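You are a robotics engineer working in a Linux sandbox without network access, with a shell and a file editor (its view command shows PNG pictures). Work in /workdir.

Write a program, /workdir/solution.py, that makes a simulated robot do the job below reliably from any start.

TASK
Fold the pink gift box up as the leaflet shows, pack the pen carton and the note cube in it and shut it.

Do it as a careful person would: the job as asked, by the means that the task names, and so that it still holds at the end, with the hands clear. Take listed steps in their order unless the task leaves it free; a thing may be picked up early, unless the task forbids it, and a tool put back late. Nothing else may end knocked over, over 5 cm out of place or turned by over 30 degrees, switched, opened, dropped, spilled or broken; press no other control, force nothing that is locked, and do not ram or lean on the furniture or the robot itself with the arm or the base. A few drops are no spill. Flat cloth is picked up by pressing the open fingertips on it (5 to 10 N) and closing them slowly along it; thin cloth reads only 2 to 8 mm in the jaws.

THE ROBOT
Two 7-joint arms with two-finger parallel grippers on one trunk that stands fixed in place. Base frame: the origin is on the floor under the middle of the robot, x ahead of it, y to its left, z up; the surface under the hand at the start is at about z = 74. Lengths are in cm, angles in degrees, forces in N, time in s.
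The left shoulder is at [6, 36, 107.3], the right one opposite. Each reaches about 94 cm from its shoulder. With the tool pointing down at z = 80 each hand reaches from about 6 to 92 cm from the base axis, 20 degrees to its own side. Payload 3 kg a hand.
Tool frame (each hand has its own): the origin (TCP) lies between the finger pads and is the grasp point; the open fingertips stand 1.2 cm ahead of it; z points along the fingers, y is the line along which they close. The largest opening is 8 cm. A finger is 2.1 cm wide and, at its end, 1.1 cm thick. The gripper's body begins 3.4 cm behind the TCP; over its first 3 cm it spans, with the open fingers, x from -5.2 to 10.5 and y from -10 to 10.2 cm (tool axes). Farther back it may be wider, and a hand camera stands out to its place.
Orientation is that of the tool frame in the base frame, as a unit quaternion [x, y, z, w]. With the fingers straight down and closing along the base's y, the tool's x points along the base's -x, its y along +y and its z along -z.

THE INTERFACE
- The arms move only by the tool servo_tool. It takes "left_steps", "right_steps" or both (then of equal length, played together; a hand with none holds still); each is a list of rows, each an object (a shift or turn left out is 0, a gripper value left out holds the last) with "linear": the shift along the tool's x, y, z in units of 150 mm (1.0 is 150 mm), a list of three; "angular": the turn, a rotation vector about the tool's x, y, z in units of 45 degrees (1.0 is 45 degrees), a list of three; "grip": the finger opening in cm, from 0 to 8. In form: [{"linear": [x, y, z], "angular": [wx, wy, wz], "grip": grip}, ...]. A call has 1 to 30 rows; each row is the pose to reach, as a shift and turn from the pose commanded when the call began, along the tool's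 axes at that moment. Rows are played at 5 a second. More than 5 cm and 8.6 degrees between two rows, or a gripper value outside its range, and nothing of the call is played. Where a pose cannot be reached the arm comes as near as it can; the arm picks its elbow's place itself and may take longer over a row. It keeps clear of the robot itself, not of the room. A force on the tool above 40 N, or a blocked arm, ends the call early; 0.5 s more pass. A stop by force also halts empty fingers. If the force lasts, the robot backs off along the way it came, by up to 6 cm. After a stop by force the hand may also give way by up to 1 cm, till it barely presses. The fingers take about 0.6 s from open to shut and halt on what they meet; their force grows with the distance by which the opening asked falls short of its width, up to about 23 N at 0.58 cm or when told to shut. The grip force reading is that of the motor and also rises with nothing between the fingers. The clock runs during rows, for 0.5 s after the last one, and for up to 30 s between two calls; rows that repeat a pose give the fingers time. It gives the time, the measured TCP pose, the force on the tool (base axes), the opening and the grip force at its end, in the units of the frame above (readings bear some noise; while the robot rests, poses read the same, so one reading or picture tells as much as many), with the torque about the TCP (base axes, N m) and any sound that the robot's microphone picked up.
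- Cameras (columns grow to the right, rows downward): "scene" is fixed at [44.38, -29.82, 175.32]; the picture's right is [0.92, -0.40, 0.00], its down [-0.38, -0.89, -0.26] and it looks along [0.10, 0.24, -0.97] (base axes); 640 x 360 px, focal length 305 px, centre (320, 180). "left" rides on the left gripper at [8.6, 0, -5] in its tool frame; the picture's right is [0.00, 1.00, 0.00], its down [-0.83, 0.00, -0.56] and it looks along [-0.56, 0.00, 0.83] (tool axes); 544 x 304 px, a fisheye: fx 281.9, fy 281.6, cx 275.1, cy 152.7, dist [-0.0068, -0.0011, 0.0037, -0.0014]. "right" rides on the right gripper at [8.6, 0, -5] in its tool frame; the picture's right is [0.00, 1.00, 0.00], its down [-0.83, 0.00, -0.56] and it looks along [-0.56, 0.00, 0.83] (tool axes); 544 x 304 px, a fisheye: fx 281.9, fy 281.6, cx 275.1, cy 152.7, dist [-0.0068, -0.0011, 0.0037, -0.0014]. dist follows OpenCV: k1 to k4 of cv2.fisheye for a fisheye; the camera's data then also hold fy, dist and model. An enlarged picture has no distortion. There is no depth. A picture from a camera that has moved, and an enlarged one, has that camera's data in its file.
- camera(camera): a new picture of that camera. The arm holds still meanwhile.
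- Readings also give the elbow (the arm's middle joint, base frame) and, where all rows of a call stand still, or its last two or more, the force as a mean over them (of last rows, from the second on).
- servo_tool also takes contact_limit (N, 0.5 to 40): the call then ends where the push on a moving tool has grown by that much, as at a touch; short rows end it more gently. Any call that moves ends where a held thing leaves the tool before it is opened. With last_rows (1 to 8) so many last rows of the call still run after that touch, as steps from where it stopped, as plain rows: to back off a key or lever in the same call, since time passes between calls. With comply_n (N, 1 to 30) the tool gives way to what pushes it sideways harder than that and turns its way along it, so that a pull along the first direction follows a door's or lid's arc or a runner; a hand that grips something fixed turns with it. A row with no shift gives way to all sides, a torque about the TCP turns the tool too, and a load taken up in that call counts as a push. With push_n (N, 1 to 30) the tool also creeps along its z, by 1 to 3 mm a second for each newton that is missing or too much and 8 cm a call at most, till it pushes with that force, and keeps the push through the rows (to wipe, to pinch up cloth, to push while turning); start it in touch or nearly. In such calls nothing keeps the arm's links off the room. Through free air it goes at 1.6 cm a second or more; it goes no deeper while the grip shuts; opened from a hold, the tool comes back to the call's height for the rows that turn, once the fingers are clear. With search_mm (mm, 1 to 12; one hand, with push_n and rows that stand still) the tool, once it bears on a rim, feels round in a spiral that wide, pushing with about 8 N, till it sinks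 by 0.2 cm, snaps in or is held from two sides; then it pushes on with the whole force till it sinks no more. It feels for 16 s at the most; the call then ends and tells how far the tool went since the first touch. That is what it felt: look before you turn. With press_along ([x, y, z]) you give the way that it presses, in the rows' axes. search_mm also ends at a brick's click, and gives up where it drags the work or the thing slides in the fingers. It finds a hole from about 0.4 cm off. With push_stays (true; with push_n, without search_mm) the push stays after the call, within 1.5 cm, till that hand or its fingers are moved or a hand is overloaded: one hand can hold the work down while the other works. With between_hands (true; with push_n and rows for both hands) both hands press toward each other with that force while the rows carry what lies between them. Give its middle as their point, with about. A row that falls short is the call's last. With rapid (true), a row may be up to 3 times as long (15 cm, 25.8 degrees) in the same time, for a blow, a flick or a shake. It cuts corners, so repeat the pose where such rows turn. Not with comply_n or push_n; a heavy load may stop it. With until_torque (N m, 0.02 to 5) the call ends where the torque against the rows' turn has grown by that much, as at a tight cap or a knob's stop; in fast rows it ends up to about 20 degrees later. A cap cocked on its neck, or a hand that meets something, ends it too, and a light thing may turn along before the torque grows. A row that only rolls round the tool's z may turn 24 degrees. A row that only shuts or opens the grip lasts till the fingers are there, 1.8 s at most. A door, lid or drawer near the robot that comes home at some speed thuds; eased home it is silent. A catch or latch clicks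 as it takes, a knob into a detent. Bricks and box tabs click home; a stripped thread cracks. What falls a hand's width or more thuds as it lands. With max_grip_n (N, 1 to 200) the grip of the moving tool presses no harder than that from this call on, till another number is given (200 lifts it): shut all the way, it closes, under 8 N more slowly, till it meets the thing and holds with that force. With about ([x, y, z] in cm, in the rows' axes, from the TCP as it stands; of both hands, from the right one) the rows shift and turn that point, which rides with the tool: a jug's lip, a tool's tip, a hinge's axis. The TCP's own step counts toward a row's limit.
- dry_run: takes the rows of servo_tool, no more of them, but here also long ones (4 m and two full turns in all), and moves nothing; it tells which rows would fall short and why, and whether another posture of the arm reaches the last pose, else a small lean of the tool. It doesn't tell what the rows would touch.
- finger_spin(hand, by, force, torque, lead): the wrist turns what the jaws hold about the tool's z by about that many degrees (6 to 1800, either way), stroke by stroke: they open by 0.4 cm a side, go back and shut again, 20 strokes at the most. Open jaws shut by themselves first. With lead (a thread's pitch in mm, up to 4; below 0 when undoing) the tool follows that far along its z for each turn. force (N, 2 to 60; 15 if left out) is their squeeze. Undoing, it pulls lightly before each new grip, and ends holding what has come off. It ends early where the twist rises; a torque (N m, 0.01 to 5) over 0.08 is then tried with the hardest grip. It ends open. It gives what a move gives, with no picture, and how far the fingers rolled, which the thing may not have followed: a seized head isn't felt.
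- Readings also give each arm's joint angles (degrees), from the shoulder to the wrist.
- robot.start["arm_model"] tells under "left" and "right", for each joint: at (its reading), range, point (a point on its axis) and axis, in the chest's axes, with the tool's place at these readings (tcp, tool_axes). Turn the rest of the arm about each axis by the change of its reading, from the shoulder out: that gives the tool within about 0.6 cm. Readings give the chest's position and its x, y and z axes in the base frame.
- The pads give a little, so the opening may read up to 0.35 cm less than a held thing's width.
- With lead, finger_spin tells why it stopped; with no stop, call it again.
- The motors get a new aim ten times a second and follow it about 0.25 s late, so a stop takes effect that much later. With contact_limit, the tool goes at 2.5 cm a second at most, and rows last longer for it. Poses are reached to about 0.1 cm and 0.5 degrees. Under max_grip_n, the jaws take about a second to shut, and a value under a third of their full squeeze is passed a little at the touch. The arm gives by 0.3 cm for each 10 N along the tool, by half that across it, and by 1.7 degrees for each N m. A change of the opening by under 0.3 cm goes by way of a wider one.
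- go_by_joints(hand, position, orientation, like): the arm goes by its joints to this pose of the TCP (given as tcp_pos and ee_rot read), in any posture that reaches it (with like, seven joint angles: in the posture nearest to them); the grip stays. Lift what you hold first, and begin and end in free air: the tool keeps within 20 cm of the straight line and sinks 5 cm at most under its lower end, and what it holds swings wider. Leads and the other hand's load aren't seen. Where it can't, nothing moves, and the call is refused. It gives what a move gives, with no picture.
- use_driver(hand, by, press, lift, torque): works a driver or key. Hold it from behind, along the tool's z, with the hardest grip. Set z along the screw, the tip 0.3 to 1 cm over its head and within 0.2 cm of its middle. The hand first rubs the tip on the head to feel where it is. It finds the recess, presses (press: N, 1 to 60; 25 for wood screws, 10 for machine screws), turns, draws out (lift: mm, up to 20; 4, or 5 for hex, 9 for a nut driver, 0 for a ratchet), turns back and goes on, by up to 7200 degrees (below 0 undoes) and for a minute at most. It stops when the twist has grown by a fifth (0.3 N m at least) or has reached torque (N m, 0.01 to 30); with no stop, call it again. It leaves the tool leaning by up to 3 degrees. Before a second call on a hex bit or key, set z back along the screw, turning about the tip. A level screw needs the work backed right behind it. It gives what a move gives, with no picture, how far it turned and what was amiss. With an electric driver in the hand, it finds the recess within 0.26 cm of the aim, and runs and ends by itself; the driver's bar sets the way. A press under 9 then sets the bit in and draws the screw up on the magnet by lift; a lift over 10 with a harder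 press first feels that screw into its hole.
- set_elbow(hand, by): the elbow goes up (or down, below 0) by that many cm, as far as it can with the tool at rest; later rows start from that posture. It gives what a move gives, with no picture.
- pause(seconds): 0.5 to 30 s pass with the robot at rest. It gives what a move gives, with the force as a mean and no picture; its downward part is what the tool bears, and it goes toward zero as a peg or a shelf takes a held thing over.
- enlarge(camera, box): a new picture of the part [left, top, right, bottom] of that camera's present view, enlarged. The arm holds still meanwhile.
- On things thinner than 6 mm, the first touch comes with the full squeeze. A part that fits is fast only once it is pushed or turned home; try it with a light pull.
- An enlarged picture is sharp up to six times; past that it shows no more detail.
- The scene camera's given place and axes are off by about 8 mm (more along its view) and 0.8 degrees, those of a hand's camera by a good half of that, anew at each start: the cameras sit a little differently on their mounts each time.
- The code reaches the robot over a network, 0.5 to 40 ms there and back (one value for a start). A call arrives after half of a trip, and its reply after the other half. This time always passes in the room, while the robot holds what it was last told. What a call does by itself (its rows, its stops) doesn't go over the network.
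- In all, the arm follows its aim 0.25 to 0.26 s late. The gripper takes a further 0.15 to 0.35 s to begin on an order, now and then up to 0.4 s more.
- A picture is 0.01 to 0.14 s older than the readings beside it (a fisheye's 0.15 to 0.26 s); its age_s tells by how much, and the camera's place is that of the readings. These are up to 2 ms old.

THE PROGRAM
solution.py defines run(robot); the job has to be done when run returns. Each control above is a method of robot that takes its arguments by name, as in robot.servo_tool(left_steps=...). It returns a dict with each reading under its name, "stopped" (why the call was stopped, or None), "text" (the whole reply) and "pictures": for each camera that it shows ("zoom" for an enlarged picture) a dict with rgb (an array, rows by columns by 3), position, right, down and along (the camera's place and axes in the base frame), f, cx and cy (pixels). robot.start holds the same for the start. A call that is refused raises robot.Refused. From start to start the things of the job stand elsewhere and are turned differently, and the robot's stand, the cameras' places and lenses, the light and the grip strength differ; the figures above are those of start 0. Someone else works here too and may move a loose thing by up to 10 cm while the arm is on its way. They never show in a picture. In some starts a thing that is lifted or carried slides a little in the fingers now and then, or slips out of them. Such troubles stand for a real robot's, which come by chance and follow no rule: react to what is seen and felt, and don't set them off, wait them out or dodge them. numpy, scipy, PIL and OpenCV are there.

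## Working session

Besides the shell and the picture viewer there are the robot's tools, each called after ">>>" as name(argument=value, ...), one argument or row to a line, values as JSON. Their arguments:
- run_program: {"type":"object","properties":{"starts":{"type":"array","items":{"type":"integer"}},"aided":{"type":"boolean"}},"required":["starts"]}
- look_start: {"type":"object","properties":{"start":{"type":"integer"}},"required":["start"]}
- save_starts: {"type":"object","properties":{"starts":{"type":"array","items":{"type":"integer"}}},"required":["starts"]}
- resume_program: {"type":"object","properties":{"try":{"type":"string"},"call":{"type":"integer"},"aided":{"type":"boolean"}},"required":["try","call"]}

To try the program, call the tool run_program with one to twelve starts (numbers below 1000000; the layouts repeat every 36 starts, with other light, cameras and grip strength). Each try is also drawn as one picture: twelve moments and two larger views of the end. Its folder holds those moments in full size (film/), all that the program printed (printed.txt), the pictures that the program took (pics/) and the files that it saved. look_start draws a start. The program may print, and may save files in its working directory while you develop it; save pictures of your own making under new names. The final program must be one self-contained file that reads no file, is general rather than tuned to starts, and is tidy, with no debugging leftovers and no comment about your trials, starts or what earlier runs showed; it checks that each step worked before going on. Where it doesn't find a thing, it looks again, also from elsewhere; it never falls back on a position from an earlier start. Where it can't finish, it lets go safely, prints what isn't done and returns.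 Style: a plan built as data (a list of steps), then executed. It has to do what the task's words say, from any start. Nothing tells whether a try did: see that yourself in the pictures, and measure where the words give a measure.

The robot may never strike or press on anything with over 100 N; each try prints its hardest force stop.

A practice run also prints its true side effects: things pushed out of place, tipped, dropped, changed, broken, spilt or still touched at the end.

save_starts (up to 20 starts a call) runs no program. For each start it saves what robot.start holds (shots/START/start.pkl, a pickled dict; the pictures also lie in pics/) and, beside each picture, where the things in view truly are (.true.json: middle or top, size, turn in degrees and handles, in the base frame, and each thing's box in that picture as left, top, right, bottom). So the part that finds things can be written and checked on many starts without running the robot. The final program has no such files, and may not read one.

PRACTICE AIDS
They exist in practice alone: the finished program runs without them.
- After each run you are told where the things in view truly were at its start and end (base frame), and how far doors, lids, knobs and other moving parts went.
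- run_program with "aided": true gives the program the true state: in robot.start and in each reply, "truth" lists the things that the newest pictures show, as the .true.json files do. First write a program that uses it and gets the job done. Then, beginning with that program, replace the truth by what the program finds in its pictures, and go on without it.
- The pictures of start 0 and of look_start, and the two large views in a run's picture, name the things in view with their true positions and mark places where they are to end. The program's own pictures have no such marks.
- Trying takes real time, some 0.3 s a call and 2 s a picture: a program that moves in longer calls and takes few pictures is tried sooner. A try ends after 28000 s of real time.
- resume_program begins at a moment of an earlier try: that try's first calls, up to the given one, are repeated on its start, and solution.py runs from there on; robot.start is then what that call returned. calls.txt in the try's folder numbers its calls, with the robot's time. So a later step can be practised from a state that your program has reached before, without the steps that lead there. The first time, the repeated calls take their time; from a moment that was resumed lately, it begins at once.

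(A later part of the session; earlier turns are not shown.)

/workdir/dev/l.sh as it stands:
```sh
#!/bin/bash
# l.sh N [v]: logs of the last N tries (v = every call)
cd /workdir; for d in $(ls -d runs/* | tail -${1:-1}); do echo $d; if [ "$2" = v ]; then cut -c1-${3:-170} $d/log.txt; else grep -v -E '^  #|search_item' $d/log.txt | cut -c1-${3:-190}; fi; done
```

>>> run_program(
  starts=[0,17,18,8],
  aided=true,
)

```text
start 0: the program ran to its end; ended at 125 s after 72 calls; force stops 0; side effects: desk set front is still touched; desk set back is still touched; picture: runs/071_start0/film.png
truly, at the start (base frame, cm): pink gift box middle [61.7, -3.5, 74.1], turned -118.0 degrees; pen carton middle [63.6, 27.4, 74.8], turned -48.0 degrees; pink gift box inside top [62.0, -3.7, 74.3], turned -118.0 degrees; note cube middle [65.5, -44.6, 75.2], turned 3.0 degrees; pink gift box right inner wall middle [52.8, -20.0, 74.1], turned to 0.0 degrees (shut 90.0, open 0.0); pink gift box right wall top middle [54.2, -17.3, 74.1], turned to 0.0 degrees (shut 90.0, open 0.0); pink gift box right outer wall middle [55.7, -14.6, 74.1], turned to -0.0 degrees (shut 90.0, open 0.0); pink gift box right back ear middle [63.4, -18.2, 74.1], turned to 0.0 degrees (shut 90.0, open 0.0); pink gift box right front ear middle [48.4, -10.1, 74.1], turned to -0.0 degrees (shut 90.0, open 0.0); pink gift box right lid wing middle [71.8, -21.1, 74.1], turned to 0.0 degrees (shut 90.0, open 0.0); pink gift box left inner wall middle [70.6, 13.0, 74.1], turned to 0.0 degrees (shut 90.0, open 0.0); pink gift box left wall top middle [69.1, 10.3, 74.1], turned to 0.0 degrees (shut 90.0, open 0.0); pink gift box back wall middle [69.3, -7.6, 74.1], turned to -0.0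 degrees (shut 90.0, open 0.0); pink gift box left front ear middle [59.9, 11.2, 74.1], turned to -0.0 degrees (shut 90.0, open 0.0); pink gift box left outer wall middle [67.7, 7.6, 74.1], turned to -0.0 degrees (shut 90.0, open 0.0); pink gift box front wall middle [54.1, 0.6, 74.1], turned to 0.0 degrees (shut 90.0, open 0.0)
truly, at the end (base frame, cm): pink gift box middle [55.3, -0.2, 74.2], turned -90.0 degrees; pen carton middle [75.9, 26.8, 74.8], turned -90.0 degrees; pink gift box inside top [55.7, -0.2, 74.3], turned -90.0 degrees; note cube middle [65.5, -44.6, 75.2], turned 3.0 degrees; pink gift box left back ear middle [63.8, 12.0, 74.2], turned to 0.1 degrees (shut 90.0, open 0.0); pink gift box right front ear middle [48.1, -12.3, 76.5], turned to 0.0 degrees (shut 90.0, open 0.0); pink gift box front wall middle [48.1, -0.2, 76.6], turned to 61.4 degrees (shut 90.0, open 0.0); pink gift box left lid wing middle [72.6, 10.6, 74.2], turned to 0.1 degrees (shut 90.0, open 0.0); pink gift box back wall middle [63.9, -0.1, 74.1], turned to 0.1 degrees (shut 90.0, open 0.0); pink gift box right outer wall middle [55.3, -12.8, 74.2], turned to 0.2 degrees (shut 90.0, open 0.0); pink gift box left outer wall middle [55.3, 12.4, 74.2], turned to 0.2 degrees (shut 90.0, open 0.0); pink gift box lid middle [72.4, -0.1, 74.2], turned to 0.1 degrees (shut 90.0, open 0.0); pink gift box right wall top middle [55.3, -15.8, 74.2], turned to 0.0 degrees (shut 90.0, open 0.0); pink gift box left wall top middle [55.3, 15.5, 74.2], turned to -0.1 degrees (shut 90.0, open 0.0); pink gift box left inner wall middle [55.2, 18.6, 74.2], turned to 0.1 degrees (shut 90.0, open 0.0); pink gift box right inner wall middle [55.3, -18.9, 74.2], turned to 0.0 degrees (shut 90.0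, open 0.0)
truly, parts that move: pink gift box right inner wall turns from 90 (shut) to 0 (open) degrees: 0 at the start, 0 to 0 on the way, 0 at the end; pink gift box right wall top turns from 90 (shut) to 0 (open) degrees: 0 at the start, 0 to 0 on the way, 0 at the end; pink gift box right outer wall turns from 90 (shut) to 0 (open) degrees: -0 at the start, -0 to 0.2 on the way, 0.2 at the end; pink gift box right back ear turns from 90 (shut) to 0 (open) degrees: 0 at the start, 0 to 0.1 on the way, 0.1 at the end; pink gift box right front ear turns from 90 (shut) to 0 (open) degrees: -0 at the start, -0 to -0 on the way, 0 at the end; pink gift box right lid wing turns from 90 (shut) to 0 (open) degrees: 0 at the start, 0 to 0 on the way, 0 at the end; pink gift box left inner wall turns from 90 (shut) to 0 (open) degrees: 0 at the start, 0 to 0.1 on the way, 0.1 at the end; pink gift box left wall top turns from 90 (shut) to 0 (open) degrees: 0 at the start, -0.1 to 0 on the way, -0.1 at the end
FAILED bend the back crease the fingertips found nothing to press on

start 17: the program ran to its end; ended at 549 s after 261 calls; force stops 0; side effects: desk set front is still touched; picture: runs/071_start17/film.png
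truly, at the start (base frame, cm): pink gift box middle [62.7, -2.8, 74.1], turned 164.0 degrees; pen carton middle [55.7, 24.0, 74.8], turned 29.0 degrees; pink gift box inside top [62.6, -3.2, 74.3], turned 164.0 degrees; note cube middle [62.8, -35.4, 75.2], turned -176.0 degrees; pink gift box tuck flap middle [55.5, -27.0, 74.1], turned to -0.0 degrees (shut 90.0, open 0.0); pink gift box right lid wing middle [47.5, -16.3, 74.1], turned to 0.0 degrees (shut 90.0, open 0.0); pink gift box lid middle [57.8, -19.2, 74.1], turned to -0.0 degrees (shut 90.0, open 0.0); pink gift box right back ear middle [48.7, -7.5, 74.1], turned to 0.0 degrees (shut 90.0, open 0.0); pink gift box back wall middle [60.2, -11.1, 74.1], turned to -0.0 degrees (shut 90.0, open 0.0); pink gift box left lid wing middle [68.1, -22.4, 74.1], turned to 0.0 degrees (shut 90.0, open 0.0); pink gift box right front ear middle [53.5, 8.8, 74.1], turned to -0.0 degrees (shut 90.0, open 0.0); pink gift box front wall middle [65.1, 5.5, 74.1], turned to 0.0 degrees (shut 90.0, open 0.0); header sign middle [63.5, -52.5, 78.8], turned 0.0 degrees; pink gift box left back ear middle [71.9, -14.4, 74.1], turned to 0.0 degrees (shut 90.0, open 0.0); pink gift box right outer wall middle [50.6, 0.8, 74.1], turned to -0.0 degrees (shut 90.0, open 0.0); pink gift box right wall top middle [47.7, 1.6, 74.1], turned to -0.0 degrees (shut 90.0, open 0.0)
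truly, at the end (base frame, cm): pink gift box middle [51.5, 1.6, 74.2], turned -89.0 degrees; pen carton middle [53.2, 38.6, 74.8], turned 0.0 degrees; pink gift box inside top [51.9, 1.6, 74.3], turned -89.0 degrees; note cube middle [62.3, -38.8, 75.2], turned -180.0 degrees; pink gift box left front ear middle [48.0, 11.1, 76.9], turned to 89.5 degrees (shut 90.0, open 0.0); pink gift box left inner wall middle [51.4, 10.8, 77.1], turned to 97.9 degrees (shut 90.0, open 0.0); pink gift box front wall middle [45.5, 1.5, 76.9], turned to 88.0 degrees (shut 90.0, open 0.0); pink gift box left outer wall middle [51.3, 11.5, 76.9], turned to 89.5 degrees (shut 90.0, open 0.0); pink gift box left wall top middle [51.4, 11.1, 79.7], turned to 81.3 degrees (shut 90.0, open 0.0); pink gift box left back ear middle [54.6, 11.2, 76.7], turned to 89.5 degrees (shut 90.0, open 0.0); pink gift box back wall middle [57.3, 1.7, 76.9], turned to 91.4 degrees (shut 90.0, open 0.0); pink gift box left lid wing middle [56.6, 12.4, 85.5], turned to 0.4 degrees (shut 90.0, open 0.0); pink gift box lid middle [56.8, 1.7, 85.4], turned to 3.6 degrees (shut 90.0, open 0.0); pink gift box right front ear middle [48.3, -8.0, 76.9], turned to 89.5 degrees (shut 90.0, open 0.0); pink gift box right inner wall middle [51.7, -7.5, 77.1], turned to 97.3 degrees (shut 90.0, open 0.0); pink gift box right wall top middle [51.7, -7.9, 79.7], turned to 81.9 degrees (shut 90.0, open 0.0)
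truly, parts that move: pink gift box tuck flap turns from 90 (shut) to 0 (open) degrees: -0 at the start, -0 to 2.6 on the way, 1.1 at the end; pink gift box right lid wing turns from 90 (shut) to 0 (open) degrees: 0 at the start, -1.4 to 2.3 on the way, 0.6 at the end; pink gift box lid turns from 90 (shut) to 0 (open) degrees: -0 at the start, -0.2 to 15 on the way, 3.6 at the end; pink gift box right back ear turns from 90 (shut) to 0 (open) degrees: 0 at the start, -4.1 to 128.1 on the way, 89.5 at the end; pink gift box back wall turns from 90 (shut) to 0 (open) degrees: -0 at the start, -0 to 137.3 on the way, 91.4 at the end; pink gift box left lid wing turns from 90 (shut) to 0 (open) degrees: 0 at the start, 0 to 0.9 on the way, 0.4 at the end; pink gift box right front ear turns from 90 (shut) to 0 (open) degrees: -0 at the start, -6 to 135.3 on the way, 89.5 at the end; pink gift box front wall turns from 90 (shut) to 0 (open) degrees: 0 at the start, -1.2 to 138.7 on the way, 88 at the end
FAILED fold the right wing the wing has not come round

start 18: the program ran to its end; ended at 166 s after 98 calls; force stops 0; side effects: desk set front is still touched; desk set back is still touched; picture: runs/071_start18/film.png
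truly, at the start (base frame, cm): pink gift box middle [57.4, 25.2, 74.1], turned -55.0 degrees; pen carton middle [60.7, 53.0, 74.8], turned -96.0 degrees; pink gift box inside top [57.7, 25.4, 74.3], turned -55.0 degrees; note cube middle [49.6, -3.5, 75.2], turned -78.0 degrees; pink gift box left inner wall middle [46.5, 40.5, 74.1], turned to 0.0 degrees (shut 90.0, open 0.0); pink gift box right front ear middle [57.4, 10.4, 74.1], turned to -0.0 degrees (shut 90.0, open 0.0); pink gift box left wall top middle [48.3, 38.0, 74.1], turned to 0.0 degrees (shut 90.0, open 0.0); pink gift box left back ear middle [57.3, 40.0, 74.1], turned to 0.0 degrees (shut 90.0, open 0.0); pink gift box left outer wall middle [50.1, 35.5, 74.1], turned to -0.0 degrees (shut 90.0, open 0.0); pink gift box right inner wall middle [68.2, 10.0, 74.1], turned to 0.0 degrees (shut 90.0, open 0.0); pink gift box right wall top middle [66.5, 12.4, 74.1], turned to 0.0 degrees (shut 90.0, open 0.0); pink gift box left lid wing middle [65.2, 44.0, 74.1], turned to 0.0 degrees (shut 90.0, open 0.0); pink gift box right outer wall middle [64.7, 15.0, 74.1], turned to -0.0 degrees (shut 90.0, open 0.0); pink gift box left front ear middle [43.4, 30.1, 74.1], turned to -0.0 degrees (shut 90.0, open 0.0); pink gift box front wall middle [50.3, 20.2, 74.1], turned to 0.0 degrees (shut 90.0, open 0.0); pink gift box back wall middle [64.4, 30.2, 74.1], turned to -0.0 degrees (shut 90.0, open 0.0)
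truly, at the end (base frame, cm): pink gift box middle [48.8, 10.4, 78.8], turned -89.0 degrees; pen carton middle [73.6, 54.3, 74.8], turned 180.0 degrees; pink gift box inside top [49.2, 10.4, 78.7], turned -89.0 degrees; note cube middle [65.4, -18.0, 75.2], turned -90.0 degrees; pink gift box left back ear middle [55.6, 22.7, 74.6], turned to 0.7 degrees (shut 90.0, open 0.0); pink gift box right front ear middle [45.1, -1.7, 85.3], turned to 0.0 degrees (shut 90.0, open 0.0); pink gift box front wall middle [44.9, 10.4, 85.4], turned to 58.2 degrees (shut 90.0, open 0.0); pink gift box back wall middle [56.0, 10.6, 74.5], turned to 34.0 degrees (shut 90.0, open 0.0); pink gift box left lid wing middle [64.4, 21.4, 74.2], turned to 0.9 degrees (shut 90.0, open 0.0); pink gift box left outer wall middle [48.6, 23.0, 78.8], turned to 0.4 degrees (shut 90.0, open 0.0); pink gift box right outer wall middle [49.1, -2.2, 78.8], turned to 0.2 degrees (shut 90.0, open 0.0); pink gift box left wall top middle [48.6, 26.1, 78.8], turned to 0.1 degrees (shut 90.0, open 0.0); pink gift box lid middle [64.4, 10.7, 74.2], turned to 7.8 degrees (shut 90.0, open 0.0); pink gift box right wall top middle [49.1, -5.2, 78.8], turned to -0.1 degrees (shut 90.0, open 0.0); pink gift box left inner wall middle [48.6, 29.2, 78.8], turned to 0.0 degrees (shut 90.0, open 0.0); pink gift box right inner wall middle [49.2, -8.3, 78.9], turned to 0.0 degrees (shut 90.0, open 0.0)
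truly, parts that move: pink gift box left inner wall turns from 90 (shut) to 0 (open) degrees: 0 at the start, 0 to 0 on the way, 0 at the end; pink gift box right front ear turns from 90 (shut) to 0 (open) degrees: -0 at the start, -0 to 0.5 on the way, 0 at the end; pink gift box left wall top turns from 90 (shut) to 0 (open) degrees: 0 at the start, 0 to 0.1 on the way, 0.1 at the end; pink gift box left back ear turns from 90 (shut) to 0 (open) degrees: 0 at the start, 0 to 0.7 on the way, 0.7 at the end; pink gift box left outer wall turns from 90 (shut) to 0 (open) degrees: -0 at the start, -0 to 0.4 on the way, 0.4 at the end; pink gift box right inner wall turns from 90 (shut) to 0 (open) degrees: 0 at the start, 0 to 0.1 on the way, 0 at the end; pink gift box right wall top turns from 90 (shut) to 0 (open) degrees: 0 at the start, -0.1 to 0 on the way, -0.1 at the end; pink gift box left lid wing turns from 90 (shut) to 0 (open) degrees: 0 at the start, 0 to 0.9 on the way, 0.9 at the end
FAILED bend the back crease a pose is out of the arm's reach

start 8: the program ran to its end; ended at 653 s after 301 calls; force stops 0; side effects: none; picture: runs/071_start8/film.png
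truly, at the start (base frame, cm): pink gift box middle [44.5, 6.1, 74.1], turned -93.0 degrees; pen carton middle [66.5, 27.7, 74.8], turned -132.0 degrees; pink gift box inside top [44.9, 6.1, 74.3], turned -93.0 degrees; note cube middle [40.2, -30.6, 75.2], turned 105.0 degrees; pink gift box right back ear middle [52.4, -6.4, 74.1], turned to 0.0 degrees (shut 90.0, open 0.0); pink gift box right inner wall middle [43.6, -12.6, 74.1], turned to 0.0 degrees (shut 90.0, open 0.0); pink gift box right lid wing middle [61.3, -5.5, 74.1], turned to 0.0 degrees (shut 90.0, open 0.0); pink gift box right wall top middle [43.7, -9.6, 74.1], turned to 0.0 degrees (shut 90.0, open 0.0); pink gift box right outer wall middle [43.9, -6.5, 74.1], turned to -0.0 degrees (shut 90.0, open 0.0); pink gift box left inner wall middle [45.5, 24.8, 74.1], turned to 0.0 degrees (shut 90.0, open 0.0); pink gift box left back ear middle [53.6, 17.8, 74.1], turned to 0.0 degrees (shut 90.0, open 0.0); pink gift box left wall top middle [45.3, 21.8, 74.1], turned to 0.0 degrees (shut 90.0, open 0.0); pink gift box back wall middle [53.2, 5.7, 74.1], turned to -0.0 degrees (shut 90.0, open 0.0); pink gift box left lid wing middle [62.3, 15.9, 74.1], turned to 0.0 degrees (shut 90.0, open 0.0); pink gift box left outer wall middle [45.2, 18.7, 74.1], turned to -0.0 degrees (shut 90.0, open 0.0); pink gift box lid middle [61.7, 5.3, 74.1], turned to -0.0 degrees (shut 90.0, open 0.0)
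truly, at the end (base frame, cm): pink gift box right wall top middle [48.8, -9.8, 79.7], turned to 80.7 degrees (shut 90.0, open 0.0); pink gift box left wall top middle [49.3, 9.2, 79.7], turned to 80.7 degrees (shut 90.0, open 0.0); pink gift box right outer wall middle [48.8, -10.1, 76.9], turned to 89.6 degrees (shut 90.0, open 0.0); pink gift box right inner wall middle [48.8, -9.4, 77.1], turned to 98.4 degrees (shut 90.0, open 0.0); pink gift box right lid wing middle [48.8, -8.8, 77.4], turned to 94.4 degrees (shut 90.0, open 0.0); pink gift box left outer wall middle [49.3, 9.6, 76.9], turned to 89.6 degrees (shut 90.0, open 0.0); pink gift box left inner wall middle [49.2, 8.8, 77.1], turned to 98.4 degrees (shut 90.0, open 0.0); pink gift box left lid wing middle [49.2, 8.3, 77.4], turned to 92.0 degrees (shut 90.0, open 0.0); pink gift box lid middle [49.1, -0.3, 79.4], turned to 90.9 degrees (shut 90.0, open 0.0); pink gift box front wall middle [43.1, -0.2, 76.9], turned to 89.0 degrees (shut 90.0, open 0.0); pink gift box back wall middle [54.9, -0.4, 76.9], turned to 91.4 degrees (shut 90.0, open 0.0); header sign middle [53.5, -57.5, 78.8], turned 0.0 degrees; sign holder middle [53.5, -57.5, 75.0], turned -90.0 degrees; hook ticket middle [65.6, 55.0, 77.0], turned -90.0 degrees; hook ticket middle [69.2, 55.0, 77.0], turned -90.0 degrees; crayon box middle [54.1, 63.5, 79.7], turned -84.0 degrees
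truly, parts that move: pink gift box right back ear turns from 90 (shut) to 0 (open) degrees: 0 at the start, -4.2 to 137.4 on the way, 89.5 at the end; pink gift box right inner wall turns from 90 (shut) to 0 (open) degrees: 0 at the start, 0 to 106.3 on the way, 98.4 at the end; pink gift box right lid wing turns from 90 (shut) to 0 (open) degrees: 0 at the start, 0 to 172 on the way, 94.4 at the end; pink gift box right wall top turns from 90 (shut) to 0 (open) degrees: 0 at the start, -0.3 to 99.3 on the way, 80.7 at the end; pink gift box right outer wall turns from 90 (shut) to 0 (open) degrees: -0 at the start, -0 to 90.3 on the way, 89.6 at the end; pink gift box left inner wall turns from 90 (shut) to 0 (open) degrees: 0 at the start, 0 to 109.3 on the way, 98.4 at the end; pink gift box left back ear turns from 90 (shut) to 0 (open) degrees: 0 at the start, -1.1 to 106.7 on the way, 89.5 at the end; pink gift box left wall top turns from 90 (shut) to 0 (open) degrees: 0 at the start, 0 to 98.4 on the way, 80.7 at the end
```

```bash
cd /workdir; dev/l.sh 4
```

```text
runs/071_start0
== 0 look over the table after call 0 t=0 box(61.7, -3.5, -118.0, 0) 
    calibrate [61.6 -3.5 -118.5] err [-0.1 0 -0.5] share 0.91 [0.23 0.18 0.41 -0.03 0.07 -0.26] [0.21 0.14 1.49 0.36 -0.35 0.57]
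   places [[57.6, 0.0], [55.2, 0.0], [56.8, 0.0]]
== 1 set the pen carton aside after call 10 t=9.9 box(61.7, -3.5, -118.0, 0) 
    fit_item [63.4 27.4 132.5] err [-0.2 0 0.5] share 0.82
    fit_item [75.9 27 90.3] err [0 0.2 0.3] share 0.83
== 2 set the note cube aside after call 21 t=37.5 box(61.7, -3.5, -118.0, 0) 
== 3 slide the flat box to the table's edge after call 21 t=37.5 box(61.7, -3.5, -118.0, 0) 
    fit_box [61.7 -3.5 -118.4] err [0 0 -0.4] share 0.74 {}
    fit_box [59 -4.8 -92] err [0 0 0] share 0.77 {}
    fit_box [59 -4.9 -92.2] err [0 -0.1 -0.2] share 0.75 {}
    fit_box [57.4 -3.5 -91.2] err [-0.1 0 -0.2] share 0.76 {}
== 4 lift the front wall after call 49 t=71.8 box(57.5, -3.5, -91.0, 0) 
    fit_box [57.4 -3.5 -91.2] err [-0.1 0 -0.2] share 0.67 {}
    fit_box [57.5 -3.6 -91.1] err [-0.1 -0.1 -0.1] share 0.76 {'front': 49}
== 5 carry the box onto the table after call 61 t=104.8 box(57.6, -3.5, -91.0, 0) 
    fit_box [57.5 -3.4 -91.2] err [-0.1 0.1 -0.2] share 0.78 {}
== 6 bend the back crease after call 69 t=119.0 box(55.3, -0.2, -90.0, 0) fw=61
FAILED 6 bend the back crease Failed('the fingertips found nothing to press on') 
runs/071_start17
== 0 look over the table after call 0 t=0 box(62.7, -2.8, 164.0, 0) 
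    calibrate [62.7 -2.8 163.6] err [0 0 -0.4] share 0.96 [-0.47 0.17 0.36 -0.2 -0.47 0.18] [0.15 0.32 0.85 -0.27 0.41 0.04]
   places [[52.2, 0.0], [49.8, 0.0], [51.2, 0.0]]
== 1 set the pen carton aside after call 10 t=9.9 box(62.7, -2.8, 164.0, 0) 
    fit_item [55.8 23.9 28.6] err [0.1 -0.1 -0.4] share 0.98
! #17 l(16.8,-28.8,4.4) g0.01 J[ 18  22  -9 138  10  20  18] stopped in row 4 (left hand): the held thing left the tool; the commanded pose is now the measured one 
    fit_item [55.9 23.6 27.8] err [0.1 -0.2 -1.2] share 0.82
    fit_item [56 23.7 28.7] err [0.2 -0.1 -0.3] share 0.99
    fit_item [51.8 18.6 28.3] err [0.2 -0.1 -0.7] share 0.96
    fit_item [51.7 18.6 28.5] err [0.1 -0.1 -0.5] share 0.98
    fit_item [53.2 38.4 -0.1] err [0 -0.2 -0.1] share 0.99
== 2 set the note cube aside after call 40 t=59.7 box(62.7, -2.8, 164.0, 0) 
    fit_item [62.9 -35.4 3.8] err [0.1 0 -0.2] share 0.85
    fit_item [62.5 -38.8 0.6] err [0.2 0 0.6] share 0.75
== 3 slide the flat box to the table's edge after call 51 t=74.2 box(62.7, -2.8, 164.0, 0) 
    fit_box [62.6 -2.8 163.6] err [-0.1 0 -0.4] share 0.79 {}
    fit_box [59.1 -1.3 180.2] err [-0.1 0.1 0.2] share 0.95 {}
    fit_box [59.2 -1.3 180.3] err [0 0.1 0.3] share 0.78 {}
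    fit_box [48.8 -6 262.5] err [-0.1 0 -0.5] share 0.78 {}
    fit_box [48.9 -5.9 262.6] err [0 0.1 -0.4] share 0.81 {}
    fit_box [48.5 -6.5 269.1] err [-0.1 -0.1 0.1] share 0.77 {}
    fit_box [52 -6.4 269] err [0 0 0] share 0.75 {}
== 4 lift the front wall after call 107 t=166.6 box(52.0, -6.4, -91.0, 0) 
    fit_box [51.9 -6.5 269.1] err [-0.1 -0.1 0.1] share 0.69 {}
    fit_box [52.1 -6.5 269] err [0 -0.1 0] share 0.80 {'front': 48}
== 5 carry the box onto the table after call 119 t=199.5 box(52.1, -6.4, -91.0, 0) 
    fit_box [52.1 -6.3 269] err [0 0.1 0] share 0.77 {}
== 6 bend the back crease after call 127 t=213.0 box(49.8, -0.1, -90.0, 0) fw=62
    fit_box [49.9 -0.3 -90.5] err [0 0 0.5] share 0.79 {'back': 20}
== 7 stand the front wall up after call 135 t=232.3 box(49.9, -0.3, -91.0, 0) bw=20 fw=62 low=1
== 8 stand the back wall up after call 147 t=268.7 box(49.9, -0.3, -91.0, 0) fw=82 lfe=-1 rfe=-1
    fit_box [49.9 -0.4 -90.3] err [0.1 -0.1 -0.3] share 0.83 {'front': 76, 'back': 78, 'lid': 6}
== 9 hold the box with the right hand after call 157 t=306.3 box(49.8, -0.3, -90.0, 0) lbe=-1 lfe=-1 llw=1 rbe=-1 rfe=-1
    fit_box [50 -0.4 -90.3] err [0.2 -0.1 -0.3] share 0.96 {}
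    fit_box [51.4 0.2 -90] err [0.2 0 0] share 0.77 {'back': 76, 'lid': 4}
== 10 fold the left ears in after call 167 t=321.9 box(51.2, 0.2, -90.0, 0) bw=76 fw=88 lbe=-1 lfe=-1 l=3 rbe=-1 rfe=-1
== 11 raise the left side after call 176 t=348.4 box(51.1, 0.2, -90.0, 0) bw=77 fw=88 lfe=65 rbe=-1 rfe=-1
== 12 fold the left inner wall over after call 182 t=362.5 box(51.2, 0.4, -90.0, 0) bw=67 fw=73 lbe=62 lfe=66 liw=1 low=38 lwt=1 rbe=-1 rfe=-1
== 13 hold the back wall upright after call 187 t=375.8 box(51.3, 0.4, -90.0, 0) bw=67 fw=88 lbe=98 lfe=90 liw=35 low=90 lwt=46 rfe=-1
== 14 lock the left side after call 193 t=386.5 box(51.2, 0.1, -91.0, 0) bw=90 fw=85 lbe=89 lfe=89 liw=36 low=88 lwt=48 l=4 rbe=-1 tf=1
! #198 l(-9.4,-0.9,1.3) F[2 0 10] g0.92 J[ 29  29   2 132  -2  19  33] heard: click, click liw=100 lwt=81
== 15 let go of the back wall after call 200 t=403.8 box(51.3, 0.1, -91.0, 0) bw=91 lbe=90 lfe=90 liw=98 low=90 lwt=81 l=4 rbe=-1 tf=1
== 16 look at the box after call 201 t=406.7 box(51.3, 0.1, -91.0, 0) fw=86 lbe=90 lfe=90 liw=98 low=90 lwt=81 l=4 rbe=-1 tf=1
    fit_box [51.4 0.1 -91.1] err [0.1 0 -0.1] share 0.91 {'front': 97, 'back': 89, 'lid': 6}
== 17 hold the box with the left hand after call 205 t=411.8 box(51.3, 0.1, -91.0, 0) lfe=90 liw=98 low=90 lwt=81 rbe=-1 rfe=-1 tf=1
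    fit_box [51.9 0.2 -92] err [0.3 0 0] share 0.70 {}
    fit_box [51.4 0.8 -89.9] err [0.1 0 0.1] share 0.62 {'back': 87, 'lid': 9}
== 18 fold the right ears in after call 215 t=428.4 box(51.3, 0.8, -90.0, 3) bw=90 fw=91 lfe=90 liw=98 low=90 lwt=81 l=1 rbe=-1 rfe=-1 tf=1
== 19 press the right ears home after call 224 t=455.1 box(51.3, 0.8, -90.0, 1) bw=90 fw=89 lfe=90 liw=98 low=90 lwt=81 l=4 rfe=57
== 20 raise the right side after call 236 t=485.9 box(51.5, 0.9, -89.0, 0) bw=90 fw=88 lfe=90 liw=98 low=90 lwt=81 l=1 rfe=77
== 21 fold the right inner wall over after call 242 t=499.9 box(51.5, 1.6, -89.0, 1) bw=85 fw=86 lfe=90 liw=98 low=90 lwt=81 l=1 rfe=80 riw=1 row=35 rwt=1
== 22 lock the right side after call 247 t=513.4 box(51.5, 1.7, -89.0, 0) fw=88 lfe=90 liw=98 low=90 lwt=81 l=1 rbe=89 rfe=89 riw=12 rlw=-1 row=88 rwt=65
! #252 [lF[9 0 -1]] r(9.1,-0.9,1.3) F[-11 0 9] g0.96 J[  2  34  26 128 -36  24  57] heard: click, click riw=99 rwt=82
== 23 fold the right wing after call 254 t=530.4 box(51.5, 1.7, -89.0, 0) bw=85 fw=88 lfe=90 liw=98 low=90 lwt=81 l=1 rfe=90 riw=97 row=90 rwt=82
FAILED 23 fold the right wing Failed('the wing has not come round') 
runs/071_start18
== 0 look over the table after call 0 t=0 box(57.4, 25.2, -55.0, 0) 
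    calibrate [57.4 25 -54.6] err [0 -0.2 0.4] share 0.97 [-0.46 0.57 1.11 -0.64 -0.26 0.2] [0.2 0.15 -0.63 -0.09 -0.23 0.23]
   places [[48.2, 10.5], [47.0, 10.5], [50.0, 10.5]]
== 1 set the pen carton aside after call 10 t=10.0 box(57.4, 25.2, -55.0, 0) 
    fit_item [60.7 53.1 84.4] err [0 0.1 0.4] share 0.94
    fit_item [73.8 54.4 -0.1] err [0.2 0.1 -0.1] share 0.94
== 2 set the note cube aside after call 21 t=38.9 box(57.4, 25.2, -55.0, 0) 
    fit_item [49.7 -3.5 11.4] err [0.1 0 -0.6] share 0.84
    fit_item [65.5 -18 0.1] err [0.1 0 0.1] share 0.92
== 3 slide the flat box to the table's edge after call 32 t=53.4 box(57.4, 25.2, -55.0, 0) 
    fit_box [57.4 25.1 -54.7] err [0 -0.1 0.3] share 0.83 {}
    fit_box [52.5 27.8 -82.1] err [0 -0.1 -0.1] share 0.75 {}
    fit_box [52.5 27.7 -82.1] err [0 -0.2 -0.1] share 0.79 {}
    fit_box [51.5 27.3 -89.5] err [0 -0.2 -0.5] share 0.75 {}
    fit_box [51.5 27.3 -89.4] err [0 -0.2 -0.4] share 0.76 {}
    fit_box [47.8 21.9 -89.1] err [-0.1 -0.1 -0.1] share 0.75 {}
== 4 lift the front wall after call 74 t=107.8 box(47.9, 22.0, -89.0, 0) 
    fit_box [48 21.9 -89.1] err [0.1 -0.1 -0.1] share 0.75 {}
    fit_box [47.9 21.8 -89.2] err [-0.1 -0.2 -0.2] share 0.81 {'front': 49}
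== 5 carry the box onto the table after call 86 t=142.6 box(48.0, 22.0, -89.0, 0) 
    fit_box [47.9 21.9 -89.1] err [-0.1 -0.1 -0.1] share 0.87 {}
== 6 bend the back crease after call 94 t=156.6 box(47.2, 10.6, -90.0, 0) fw=61
! #98 [lF[-1 -1 15]] r(7.7,-2.0,11.2) F[0 -3 -1] g0.24 J[ 12  24  30 124  -2  39 -48] right hand out of reach, approached as far as the arm can: row 11 (row 11: the arm would meet the other 
FAILED 6 bend the back crease OutOfReach("a pose is out of the arm's reach") 
runs/071_start8
== 0 look over the table after call 0 t=0 box(44.5, 6.1, -93.0, 0) 
    calibrate [44.4 6.2 -92.8] err [-0.1 0.1 0.2] share 0.93 [0.01 -0.28 -0.69 0.46 -0.28 -0.04] [0.42 -0.23 0.91 -0.28 0.23 -0.06]
   places [[40.2, 0.0], [43.5, 0.0], [50.0, 0.0]]
== 1 set the pen carton aside after call 10 t=9.7 box(44.5, 6.1, -93.0, 0) 
    fit_item [66.6 27.7 48] err [0.1 0 0] share 0.94
    fit_item [68.7 30.2 90.4] err [-0.2 0.4 0.4] share 0.97
== 2 set the note cube aside after call 21 t=40.4 box(44.5, 6.1, -93.0, 0) 
    fit_item [40.2 -30.4 14.6] err [0 0.2 -0.4] share 0.83
    fit_item [38.9 -39.1 -0.1] err [0 0.2 -0.1] share 0.89
== 3 slide the flat box to the table's edge after call 32 t=55.2 box(44.5, 6.1, -93.0, 0) 
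    fit_box [44.4 6.2 -92.8] err [-0.1 0.1 0.2] share 0.72 {}
    fit_box [40 1.1 -89.7] err [-0.1 0 0.3] share 0.72 {}
== 4 lift the front wall after call 46 t=73.7 box(40.1, 1.1, -90.0, 0) 
    fit_box [40.2 0.9 -89.5] err [0.1 -0.2 0.5] share 0.76 {}
    fit_box [40 1.1 -89.3] err [-0.2 0.1 -0.3] share 0.74 {'front': 47}
== 5 carry the box onto the table after call 58 t=107.0 box(40.2, 1.0, -89.0, 0) 
    fit_box [40.1 1.3 -89.2] err [-0.1 0.3 -0.2] share 0.80 {}
== 6 bend the back crease after call 67 t=120.8 box(43.6, -0.1, -90.0, 0) fw=62
    fit_box [43.6 0.2 -90.5] err [-0.2 0.4 0.5] share 0.81 {'back': 20}
== 7 stand the front wall up after call 75 t=139.7 box(43.8, -0.2, -91.0, 0) bw=20 fw=62 lbe=1 low=1
== 8 stand the back wall up after call 87 t=176.1 box(43.7, -0.2, -91.0, 0) fw=82 lbe=1 lfe=-1 rfe=-1
    fit_box [43.4 -0.1 -90.8] err [-0.2 0.1 0.2] share 0.93 {'front': 76, 'back': 78, 'lid': 7}
== 9 hold the box with the right hand after call 98 t=217.8 box(43.6, -0.2, -91.0, 0) lbe=-1 lfe=-1 llw=1 rbe=-1 rfe=-1
    fit_box [43.3 -0.1 -90.9] err [-0.3 0.1 0.1] share 0.92 {}
    fit_box [50 0 -90.1] err [-0.2 0.2 -0.1] share 0.67 {'back': 75, 'lid': 6}
== 10 fold the left ears in after call 108 t=234.3 box(50.2, -0.2, -90.0, 0) bw=76 fw=88 lbe=-1 lfe=-1 l=4 rbe=-1 rfe=-1
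== 11 raise the left side after call 117 t=261.0 box(50.2, -0.2, -90.0, 0) bw=77 fw=88 lfe=67 rbe=-1 rfe=-1
== 12 fold the left inner wall over after call 123 t=276.3 box(50.0, 0.0, -90.0, 0) bw=67 fw=72 lbe=60 lfe=67 liw=1 low=37 lwt=1 rbe=-1 rfe=-1 row=1
== 13 hold the back wall upright after call 128 t=290.8 box(50.1, 0.0, -90.0, 0) bw=66 fw=88 lbe=97 lfe=90 liw=32 llw=1 low=90 lwt=47 rfe=-1 row=1
== 14 lock the left side after call 134 t=301.9 box(50.0, -0.4, -90.0, 0) bw=90 fw=86 lbe=89 lfe=89 liw=36 llw=1 low=85 lwt=50 l=5 rbe=-1 tf=1
! #139 l(-9.4,-1.0,1.4) F[0 -1 6] g0.94 J[ 35  28  -2 134   4  18  29] heard: click, click liw=100 lwt=80
== 15 let go of the back wall after call 141 t=318.5 box(50.0, -0.1, -90.0, 0) bw=91 lbe=90 lfe=90 liw=99 llw=1 low=90 lwt=80 l=4 rbe=-1 tf=1
== 16 look at the box after call 142 t=321.4 box(50.0, -0.1, -90.0, 0) fw=86 lbe=90 lfe=90 liw=99 llw=1 low=90 lwt=80 l=4 rbe=-1 tf=1
    fit_box [49.9 0 -90.1] err [-0.1 0.1 -0.1] share 0.94 {'front': 86, 'back': 90, 'lid': 6}
== 17 hold the box with the left hand after call 146 t=329.6 box(50.0, -0.1, -90.0, 0) lfe=90 liw=99 llw=1 low=90 lwt=80 rbe=-1 rfe=-1 tf=1
    fit_box [49.9 0 -90.2] err [-0.1 0.1 -0.2] share 0.96 {}
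    fit_box [49.9 -0.1 -90.2] err [-0.1 0 -0.2] share 0.93 {'back': 90, 'lid': 6}
== 18 fold the right ears in after call 156 t=344.6 box(50.0, -0.1, -90.0, 0) bw=91 fw=88 lbe=90 lfe=90 liw=99 llw=1 low=90 lwt=80 l=4 rfe=-1 tf=1
== 19 press the right ears home after call 165 t=371.0 box(50.0, -0.1, -90.0, 0) bw=91 fw=88 lbe=90 lfe=90 liw=99 llw=1 low=90 lwt=80 rfe=56
== 20 raise the right side after call 177 t=401.4 box(50.0, -0.1, -90.0, 0) bw=90 fw=88 lbe=90 lfe=90 liw=99 llw=1 low=90 lwt=80 l=2
== 21 fold the right inner wall over after call 183 t=415.4 box(49.8, -0.1, -90.0, 2) bw=88 fw=87 lbe=90 lfe=90 liw=99 llw=1 low=90 lwt=80 l=3 riw=1 row=36 rwt=1
== 22 lock the right side after call 188 t=429.2 box(49.8, -0.1, -90.0, 0) fw=88 lbe=90 lfe=90 liw=99 low=90 lwt=80 rbe=89 rfe=89 riw=16 rlw=1 row=89 rwt=64
! #193 [lF[0 1 5]] r(9.5,-1.0,1.3) F[3 1 9] g0.96 J[ -2  33  29 132 -41  24  61] heard: click, click riw=100 rwt=80
== 23 fold the right wing after call 195 t=445.7 box(49.9, 0.0, -90.0, 0) bw=88 fw=88 lbe=90 lfe=90 liw=99 llw=1 low=90 lwt=80 l=3 rfe=90 riw=99 rlw=1
== 24 let go of the box after call 202 t=464.6 box(49.8, -0.2, -90.0, 2) bw=84 fw=89 lbe=90 lfe=90 liw=99 llw=1 low=90 lwt=81 l=3 rfe=90 riw=99 rwt=80
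    fit_box [49.6 0.2 -90.6] err [-0.1 0.2 0.4] share 0.94 {'front': 97, 'back': 83, 'lid': 4}
== 25 hold the box with the right hand after call 210 t=475.8 box(49.7, 0.0, -91.0, 0) lbe=90 lfe=90 liw=99 llw=1 low=90 lwt=81 rbe=90 rfe=90 riw=99 rlw=94 row=90 rwt=80
    fit_box [49.6 0.2 -90.4] err [-0.1 0.2 0.6] share 0.80 {}
    fit_box [49.9 -0.1 -89.6] err [0 0 0.4] share 0.47 {'back': 95, 'lid': -13}
    search_box [50 0 -94] err [0.1 0.1 -4]
    fit_box [49.9 -0.1 -89.7] err [0 0 0.3] share 0.48 {'back': 94, 'lid': -12}
== 26 fold the left wing after call 221 t=490.5 box(49.9, -0.1, -90.0, 3) bw=84 fw=91 lbe=90 liw=99 llw=1 low=90 lwt=81 l=3 riw=99 rlw=94 row=90 rwt=81
== 27 fold the tuck flap after call 228 t=513.2 box(49.9, -0.1, -90.0, 2) bw=84 fw=90 lbe=90 liw=98 llw=92 low=90 lwt=81 l=2 riw=98 rlw=94 row=90 rwt=81
    fit_box [49.7 0.5 -90.3] err [-0.2 0.5 -0.3] share 0.68 {'lid': -31, 'flap': 50}
== 28 let go of the box after call 237 t=535.0 box(49.9, 0.0, -90.0, 0) bw=84 fw=88 lbe=90 liw=98 low=90 lwt=81 l=-31 rbe=90 riw=98 rlw=94 row=90 rwt=81
    fit_box [49.5 0.5 -90.4] err [-0.2 0.1 -0.4] share 0.90 {'front': 98, 'back': 85, 'lid': -32}
== 29 pack the pen carton after call 244 t=544.1 box(49.7, 0.4, -90.0, 0) lbe=90 liw=98 llw=92 low=90 lwt=81 l=-31 rbe=90 riw=98 rlw=94 row=90 rwt=81 tf=49
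    fit_item [68.7 29.8 90.4] err [-0.2 0 0.4] share 0.88
    fit_box [49.6 0.4 -90.5] err [-0.1 0 -0.5] share 0.58 {}
    pen_in_fingers [0.13 -2.45 7.63]
    pen_in_fingers [0 -2.57 3.66]
    fit_box [48.7 0.8 -96] err [-0.8 0.4 -6] share 0.33 {'lid': -32}
    fit_item [47.1 0.4 -90.2] err [-0.2 0.1 -0.2] share 0.97
== 30 pack the note cube after call 265 t=578.2 box(49.5, 0.4, -90.0, 0) lbe=90 liw=98 llw=92 low=90 lwt=81 rbe=90 rfe=90 riw=98 rlw=94 row=90 rwt=81 tf=49
    fit_item [38.9 -39 0.1] err [0 0.3 0.1] share 0.83
    fit_box [49.5 0.6 -90.1] err [0 0.2 -0.1] share 0.75 {}
    fit_box [50.6 0.7 -90] err [1.1 0.3 0] share 0.53 {'lid': -10}
    fit_item [52.3 0.7 -95.3] err [0.1 0.3 -0.3] share 0.56
== 31 shut the lid after call 283 t=607.5 box(49.5, 0.4, -90.0, 0) lbe=90 lfe=90 liw=98 llw=92 low=90 lwt=81 rbe=90 rfe=90 riw=98 rlw=94 row=90 rwt=81
    fit_box [49.9 0 -91.1] err [0 -0.2 -0.1] share 0.82 {'lid': 49, 'flap': 50}
    fit_box [49 -0.1 -91.2] err [0 0.2 -0.2] share 0.94 {'lid': 128}
    fit_box [48.9 -0.1 -91.3] err [-0.1 0.2 -0.3] share 0.96 {'lid': 85}
    fit_box [48.9 -0.1 -91.3] err [-0.1 0.2 -0.3] share 0.87 {'lid': 54}
    fit_box [48.9 -0.1 -91.3] err [-0.1 0.2 -0.3] share 0.84 {'lid': 37}
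== END 301 653.3 box(49.0, -0.3, -91.0, 0) bw=91 fw=89 liw=98 llw=92 low=90 lwt=81 l=91 riw=98 rlw=94 row=90 rwt=81 tf=89
```

```bash
cd /workdir; sed -n '/== 5 /,$p' runs/071_start0/log.txt | cut -c1-260; sed -n '/== 6 /,$p' runs/071_start18/log.txt | cut -c1-420;  sed -n '/== 16 /,$p' runs/071_start17/log.txt | cut -c1-200; grep -h "joint" runs/071_start0/calls.txt | tail -2; tail -3 runs/071_start0/calls.txt | cut -c1-300
```

```text
== 5 carry the box onto the table after call 61 t=104.8 box(57.6, -3.5, -91.0, 0) 
  #62 r(12.0,-10.1,14.0) g4.0 
  #63 r(7.5,-10.9,6.2) g4.0 
    fit_box [57.5 -3.4 -91.2] err [-0.1 0.1 -0.2] share 0.78 {}
  #65 r(7.5,-7.5,2.0) g4.0 
  #66 r(7.5,-7.5,2.0) F[1 1 4] g0.26 fw=50
  #67 r(7.6,-7.1,2.3) g0.26 fw=62
  #68 r(7.6,-7.1,2.3) g0.26 
  #69 r(7.5,-7.0,2.3) g0.26 box(55.3, -0.2, -90.0, 0) 
== 6 bend the back crease after call 69 t=119.0 box(55.3, -0.2, -90.0, 0) fw=61
  #70 l(-8.1,9.0,6.0) g0.01 
  #71 l(-8.1,8.9,1.7) g0.01 
  #72 l(-8.1,9.0,0.58) F[-1 -5 10] g0.01 
FAILED 6 bend the back crease Failed('the fingertips found nothing to press on') 
== 6 bend the back crease after call 94 t=156.6 box(47.2, 10.6, -90.0, 0) fw=61
  #95 l(-7.9,9.0,6.1) g0.0 
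  #96 l(-8.1,9.1,1.8) g0.0 
  #97 l(-8.0,9.1,0.58) F[-1 -2 11] g0.0 
! #98 [lF[-1 -1 15]] r(7.7,-2.0,11.2) F[0 -3 -1] g0.24 J[ 12  24  30 124  -2  39 -48] right hand out of reach, approached as far as the arm can: row 11 (row 11: the arm would meet the other arm; short by 1.1 cm and 4.0 degrees) box(48.8, 10.4, -89.0, 42) bw=34 fw=58 l=8
FAILED 6 bend the back crease OutOfReach("a pose is out of the arm's reach") 
== 16 look at the box after call 201 t=406.7 box(51.3, 0.1, -91.0, 0) fw=86 lbe=90 lfe=90 liw=98 low=90 lwt=81 l=4 rbe=-1 tf=1
  #202 l(-27.0,-5.0,23.9) g7.98 r(27.0,-5.0,23.9) g8.0 
  #203 r(26.9,-4.9,24.0) g8.0 
    fit_box [51.4 0.1 -91.1] err [0.1 0 -0.1] share 0.91 {'front': 97, 'back': 89, 'lid': 6}
== 17 hold the box with the left hand after call 205 t=411.8 box(51.3, 0.1, -91.0, 0) lfe=90 liw=98 low=90 lwt=81 rbe=-1 rfe=-1 tf=1
  #206 l(-7.0,-12.0,12.9) g4.02 
  #207 l(-7.0,-4.8,7.9) g4.02 box(51.6, 0.2, -92.0, 6) l=2
    fit_box [51.9 0.2 -92] err [0.3 0 0] share 0.70 {}
  #209 l(-7.2,-5.5,2.8) F[0 0 4] g4.02 box(52.4, 0.6, -97.0, 0) 
  #210 l(-7.1,-5.4,2.9) F[1 1 6] g0.39 box(52.1, 0.7, -94.0, 1) fw=91
  #211 l(-7.1,-5.9,2.7) F[-1 0 3] g0.28 box(51.9, 0.9, -92.0, 3) 
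  #212 l(-7.1,-5.9,2.7) F[0 1 3] g0.28 
  #213 l(-7.1,-5.9,2.7) F[1 1 4] g0.28 box(51.3, 0.8, -90.0, 3) 
  #214 l(-7.0,-5.9,2.7) F[0 0 10] g0.28 
    fit_box [51.4 0.8 -89.9] err [0.1 0 0.1] share 0.62 {'back': 87, 'lid': 9}
== 18 fold the right ears in after call 215 t=428.4 box(51.3, 0.8, -90.0, 3) bw=90 fw=91 lfe=90 liw=98 low=90 lwt=81 l=1 rbe=-1 rfe=-1 tf=1
  #216 [lF[0 -1 12]] r(19.3,-6.3,9.8) g2.95 
  #217 [lF[0 -1 11]] r(17.3,-6.1,1.8) g2.95 
  #218 [lF[-1 0 12]] r(11.7,-1.2,1.7) F[5 1 0] g2.95 box(51.6, 0.9, -88.0, 3) rbe=1 rfe=61
  #219 [lF[-2 -1 12]] r(13.5,4.2,1.7) F[4 0 0] g6.96 box(51.5, 0.9, -89.0, 2) rfe=29 rlw=2
  #220 [lF[-2 -3 14]] r(11.0,1.2,1.5) g2.01 box(51.3, 0.7, -90.0, 1) fw=89 rbe=78
  #221 [lF[-2 -3 14]] r(16.6,0.1,1.8) g7.97 rbe=39
  #222 [lF[-1 0 11]] r(9.7,0.1,1.7) F[3 1 0] g5.43 box(51.4, 0.8, -89.0, 1) rbe=100 rfe=101
  #224 [lF[-1 0 11]] r(25.1,-3.7,4.0) g0.0 box(51.3, 0.8, -90.0, 1) l=4 rfe=57
== 19 press the right ears home after call 224 t=455.1 box(51.3, 0.8, -90.0, 1) bw=90 fw=89 lfe=90 liw=98 low=90 lwt=81 l=4 rfe=57
  #225 [lF[-2 0 11]] r(26.0,-2.2,11.8) g0.0 
  #226 [lF[1 -1 10]] r(14.8,-2.9,2.3) g0.0 rbe=57
  #227 [lF[0 0 11]] r(11.2,-2.5,2.5) g0.0 rfe=110
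  #228 [lF[1 -1 10]] r(10.1,-2.5,2.5) g0.0 rfe=135
  #230 [lF[-1 1 11]] r(15.3,-2.4,2.7) g0.0 rfe=77
  #231 [lF[2 -2 10]] r(15.4,2.2,3.0) g0.0 rlw=0
  #232 [lF[1 -1 12]] r(10.8,1.7,3.0) g0.0 box(51.4, 0.8, -89.0, 0) rbe=88
  #233 r(7.9,1.9,3.0) g0.0 TOUCH rbe=128
  #235 r(7.4,1.8,7.1) g0.0 l=1 rbe=73
  #236 r(25.1,-3.6,4.1) g0.0 
== 20 raise the right side after call 236 t=485.9 box(51.5, 0.9, -89.0, 0) bw=90 fw=88 lfe=90 liw=98 low=90 lwt=81 l=1 rfe=77
  #237 l(-7.0,-6.0,2.9) g0.28 box(51.6, 1.6, -89.0, 3) 
  #238 l(-7.1,-4.5,6.9) g0.28 box(51.9, 1.7, -89.0, 17) 
  #239 r(24.1,-3.5,1.2) g0.0 
  #240 r(21.0,-3.6,1.0) g0.0 
  #241 l(-7.1,-6.0,2.7) g0.28 box(51.6, 1.7, -88.0, 3) riw=2 row=5 rwt=3
  #242 r(23.8,-3.2,9.1) g0.0 box(51.5, 1.6, -89.0, 1) bw=85 fw=86 rfe=80 row=35 rwt=1
== 21 fold the right inner wall over after call 242 t=499.9 box(51.5, 1.6, -89.0, 1) bw=85 fw=86 lfe=90 liw=98 low=90 lwt=81 l=1 rfe=80 riw=1 row=35 rwt=1
  #243 r(27.8,-2.2,12.0) g4.6 rbe=78
  #244 r(26.8,-1.1,11.0) g4.6 
  #245 r(14.5,-1.1,10.2) g4.54 rbe=88 rfe=88 riw=5 row=80 rwt=6
  #246 l(-7.1,-5.9,2.6) g0.28 box(51.6, 1.6, -89.0, 0) 
  #247 r(9.0,-1.0,6.9) F[-1 1 3] g4.6 fw=88 riw=12 row=88 rwt=65
== 22 lock the right side after call 247 t=513.4 box(51.5, 1.7, -89.0, 0) fw=88 lfe=90 liw=98 low=90 lwt=81 l=1 rbe=89 rfe=89 riw=12 rlw=-1 row=88 rwt=65
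  #248 r(8.7,-0.9,2.6) F[-1 0 3] g4.59 riw=54 rwt=96
  #249 [lF[7 1 -1]] r(8.9,-1.0,2.5) F[-6 -1 0] g3.07 box(51.5, 1.4, -90.0, 0) riw=65
  #250 [lF[5 0 1]] r(8.7,-0.9,1.9) F[-6 0 9] g3.07 
  #251 [lF[9 1 -1]] r(9.1,-1.0,2.0) F[-6 -2 10] g0.9 riw=109 row=90 rwt=71
! #252 [lF[9 0 -1]] r(9.1,-0.9,1.3) F[-11 0 9] g0.96 J[  2  34  26 128 -36  24  57] heard: click, click riw=99 rwt=82
  #253 r(8.8,-0.9,1.3) g3.06 box(51.6, 1.7, -89.0, 0) riw=97
  #254 r(24.0,-4.9,13.8) g3.06 
== 23 fold the right wing after call 254 t=530.4 box(51.5, 1.7, -89.0, 0) bw=85 fw=88 lfe=90 liw=98 low=90 lwt=81 l=1 rfe=90 riw=97 row=90 rwt=82
  #255 r(22.0,10.1,13.0) g5.55 
  #256 r(18.6,12.3,11.4) g5.55 
  #257 r(13.1,12.2,11.5) g5.55 
  #258 r(7.2,6.2,13.2) F[4 1 1] g5.55 box(51.8, 2.0, -87.0, 0) 
  #259 [lF[-6 -1 1]] r(7.3,6.5,13.3) F[6 2 2] g0.26 box(51.6, 2.0, -88.0, 0) rlw=2
  #260 r(16.2,4.9,16.1) g4.98 box(51.5, 1.6, -89.0, 0) bw=91 l=4
  #261 r(25.0,-0.1,20.0) g4.98 
FAILED 23 fold the right wing Failed('the wing has not come round') 
70 122.4 s servo_tool
71 123.7 s servo_tool
72 125.4 s servo_tool
```

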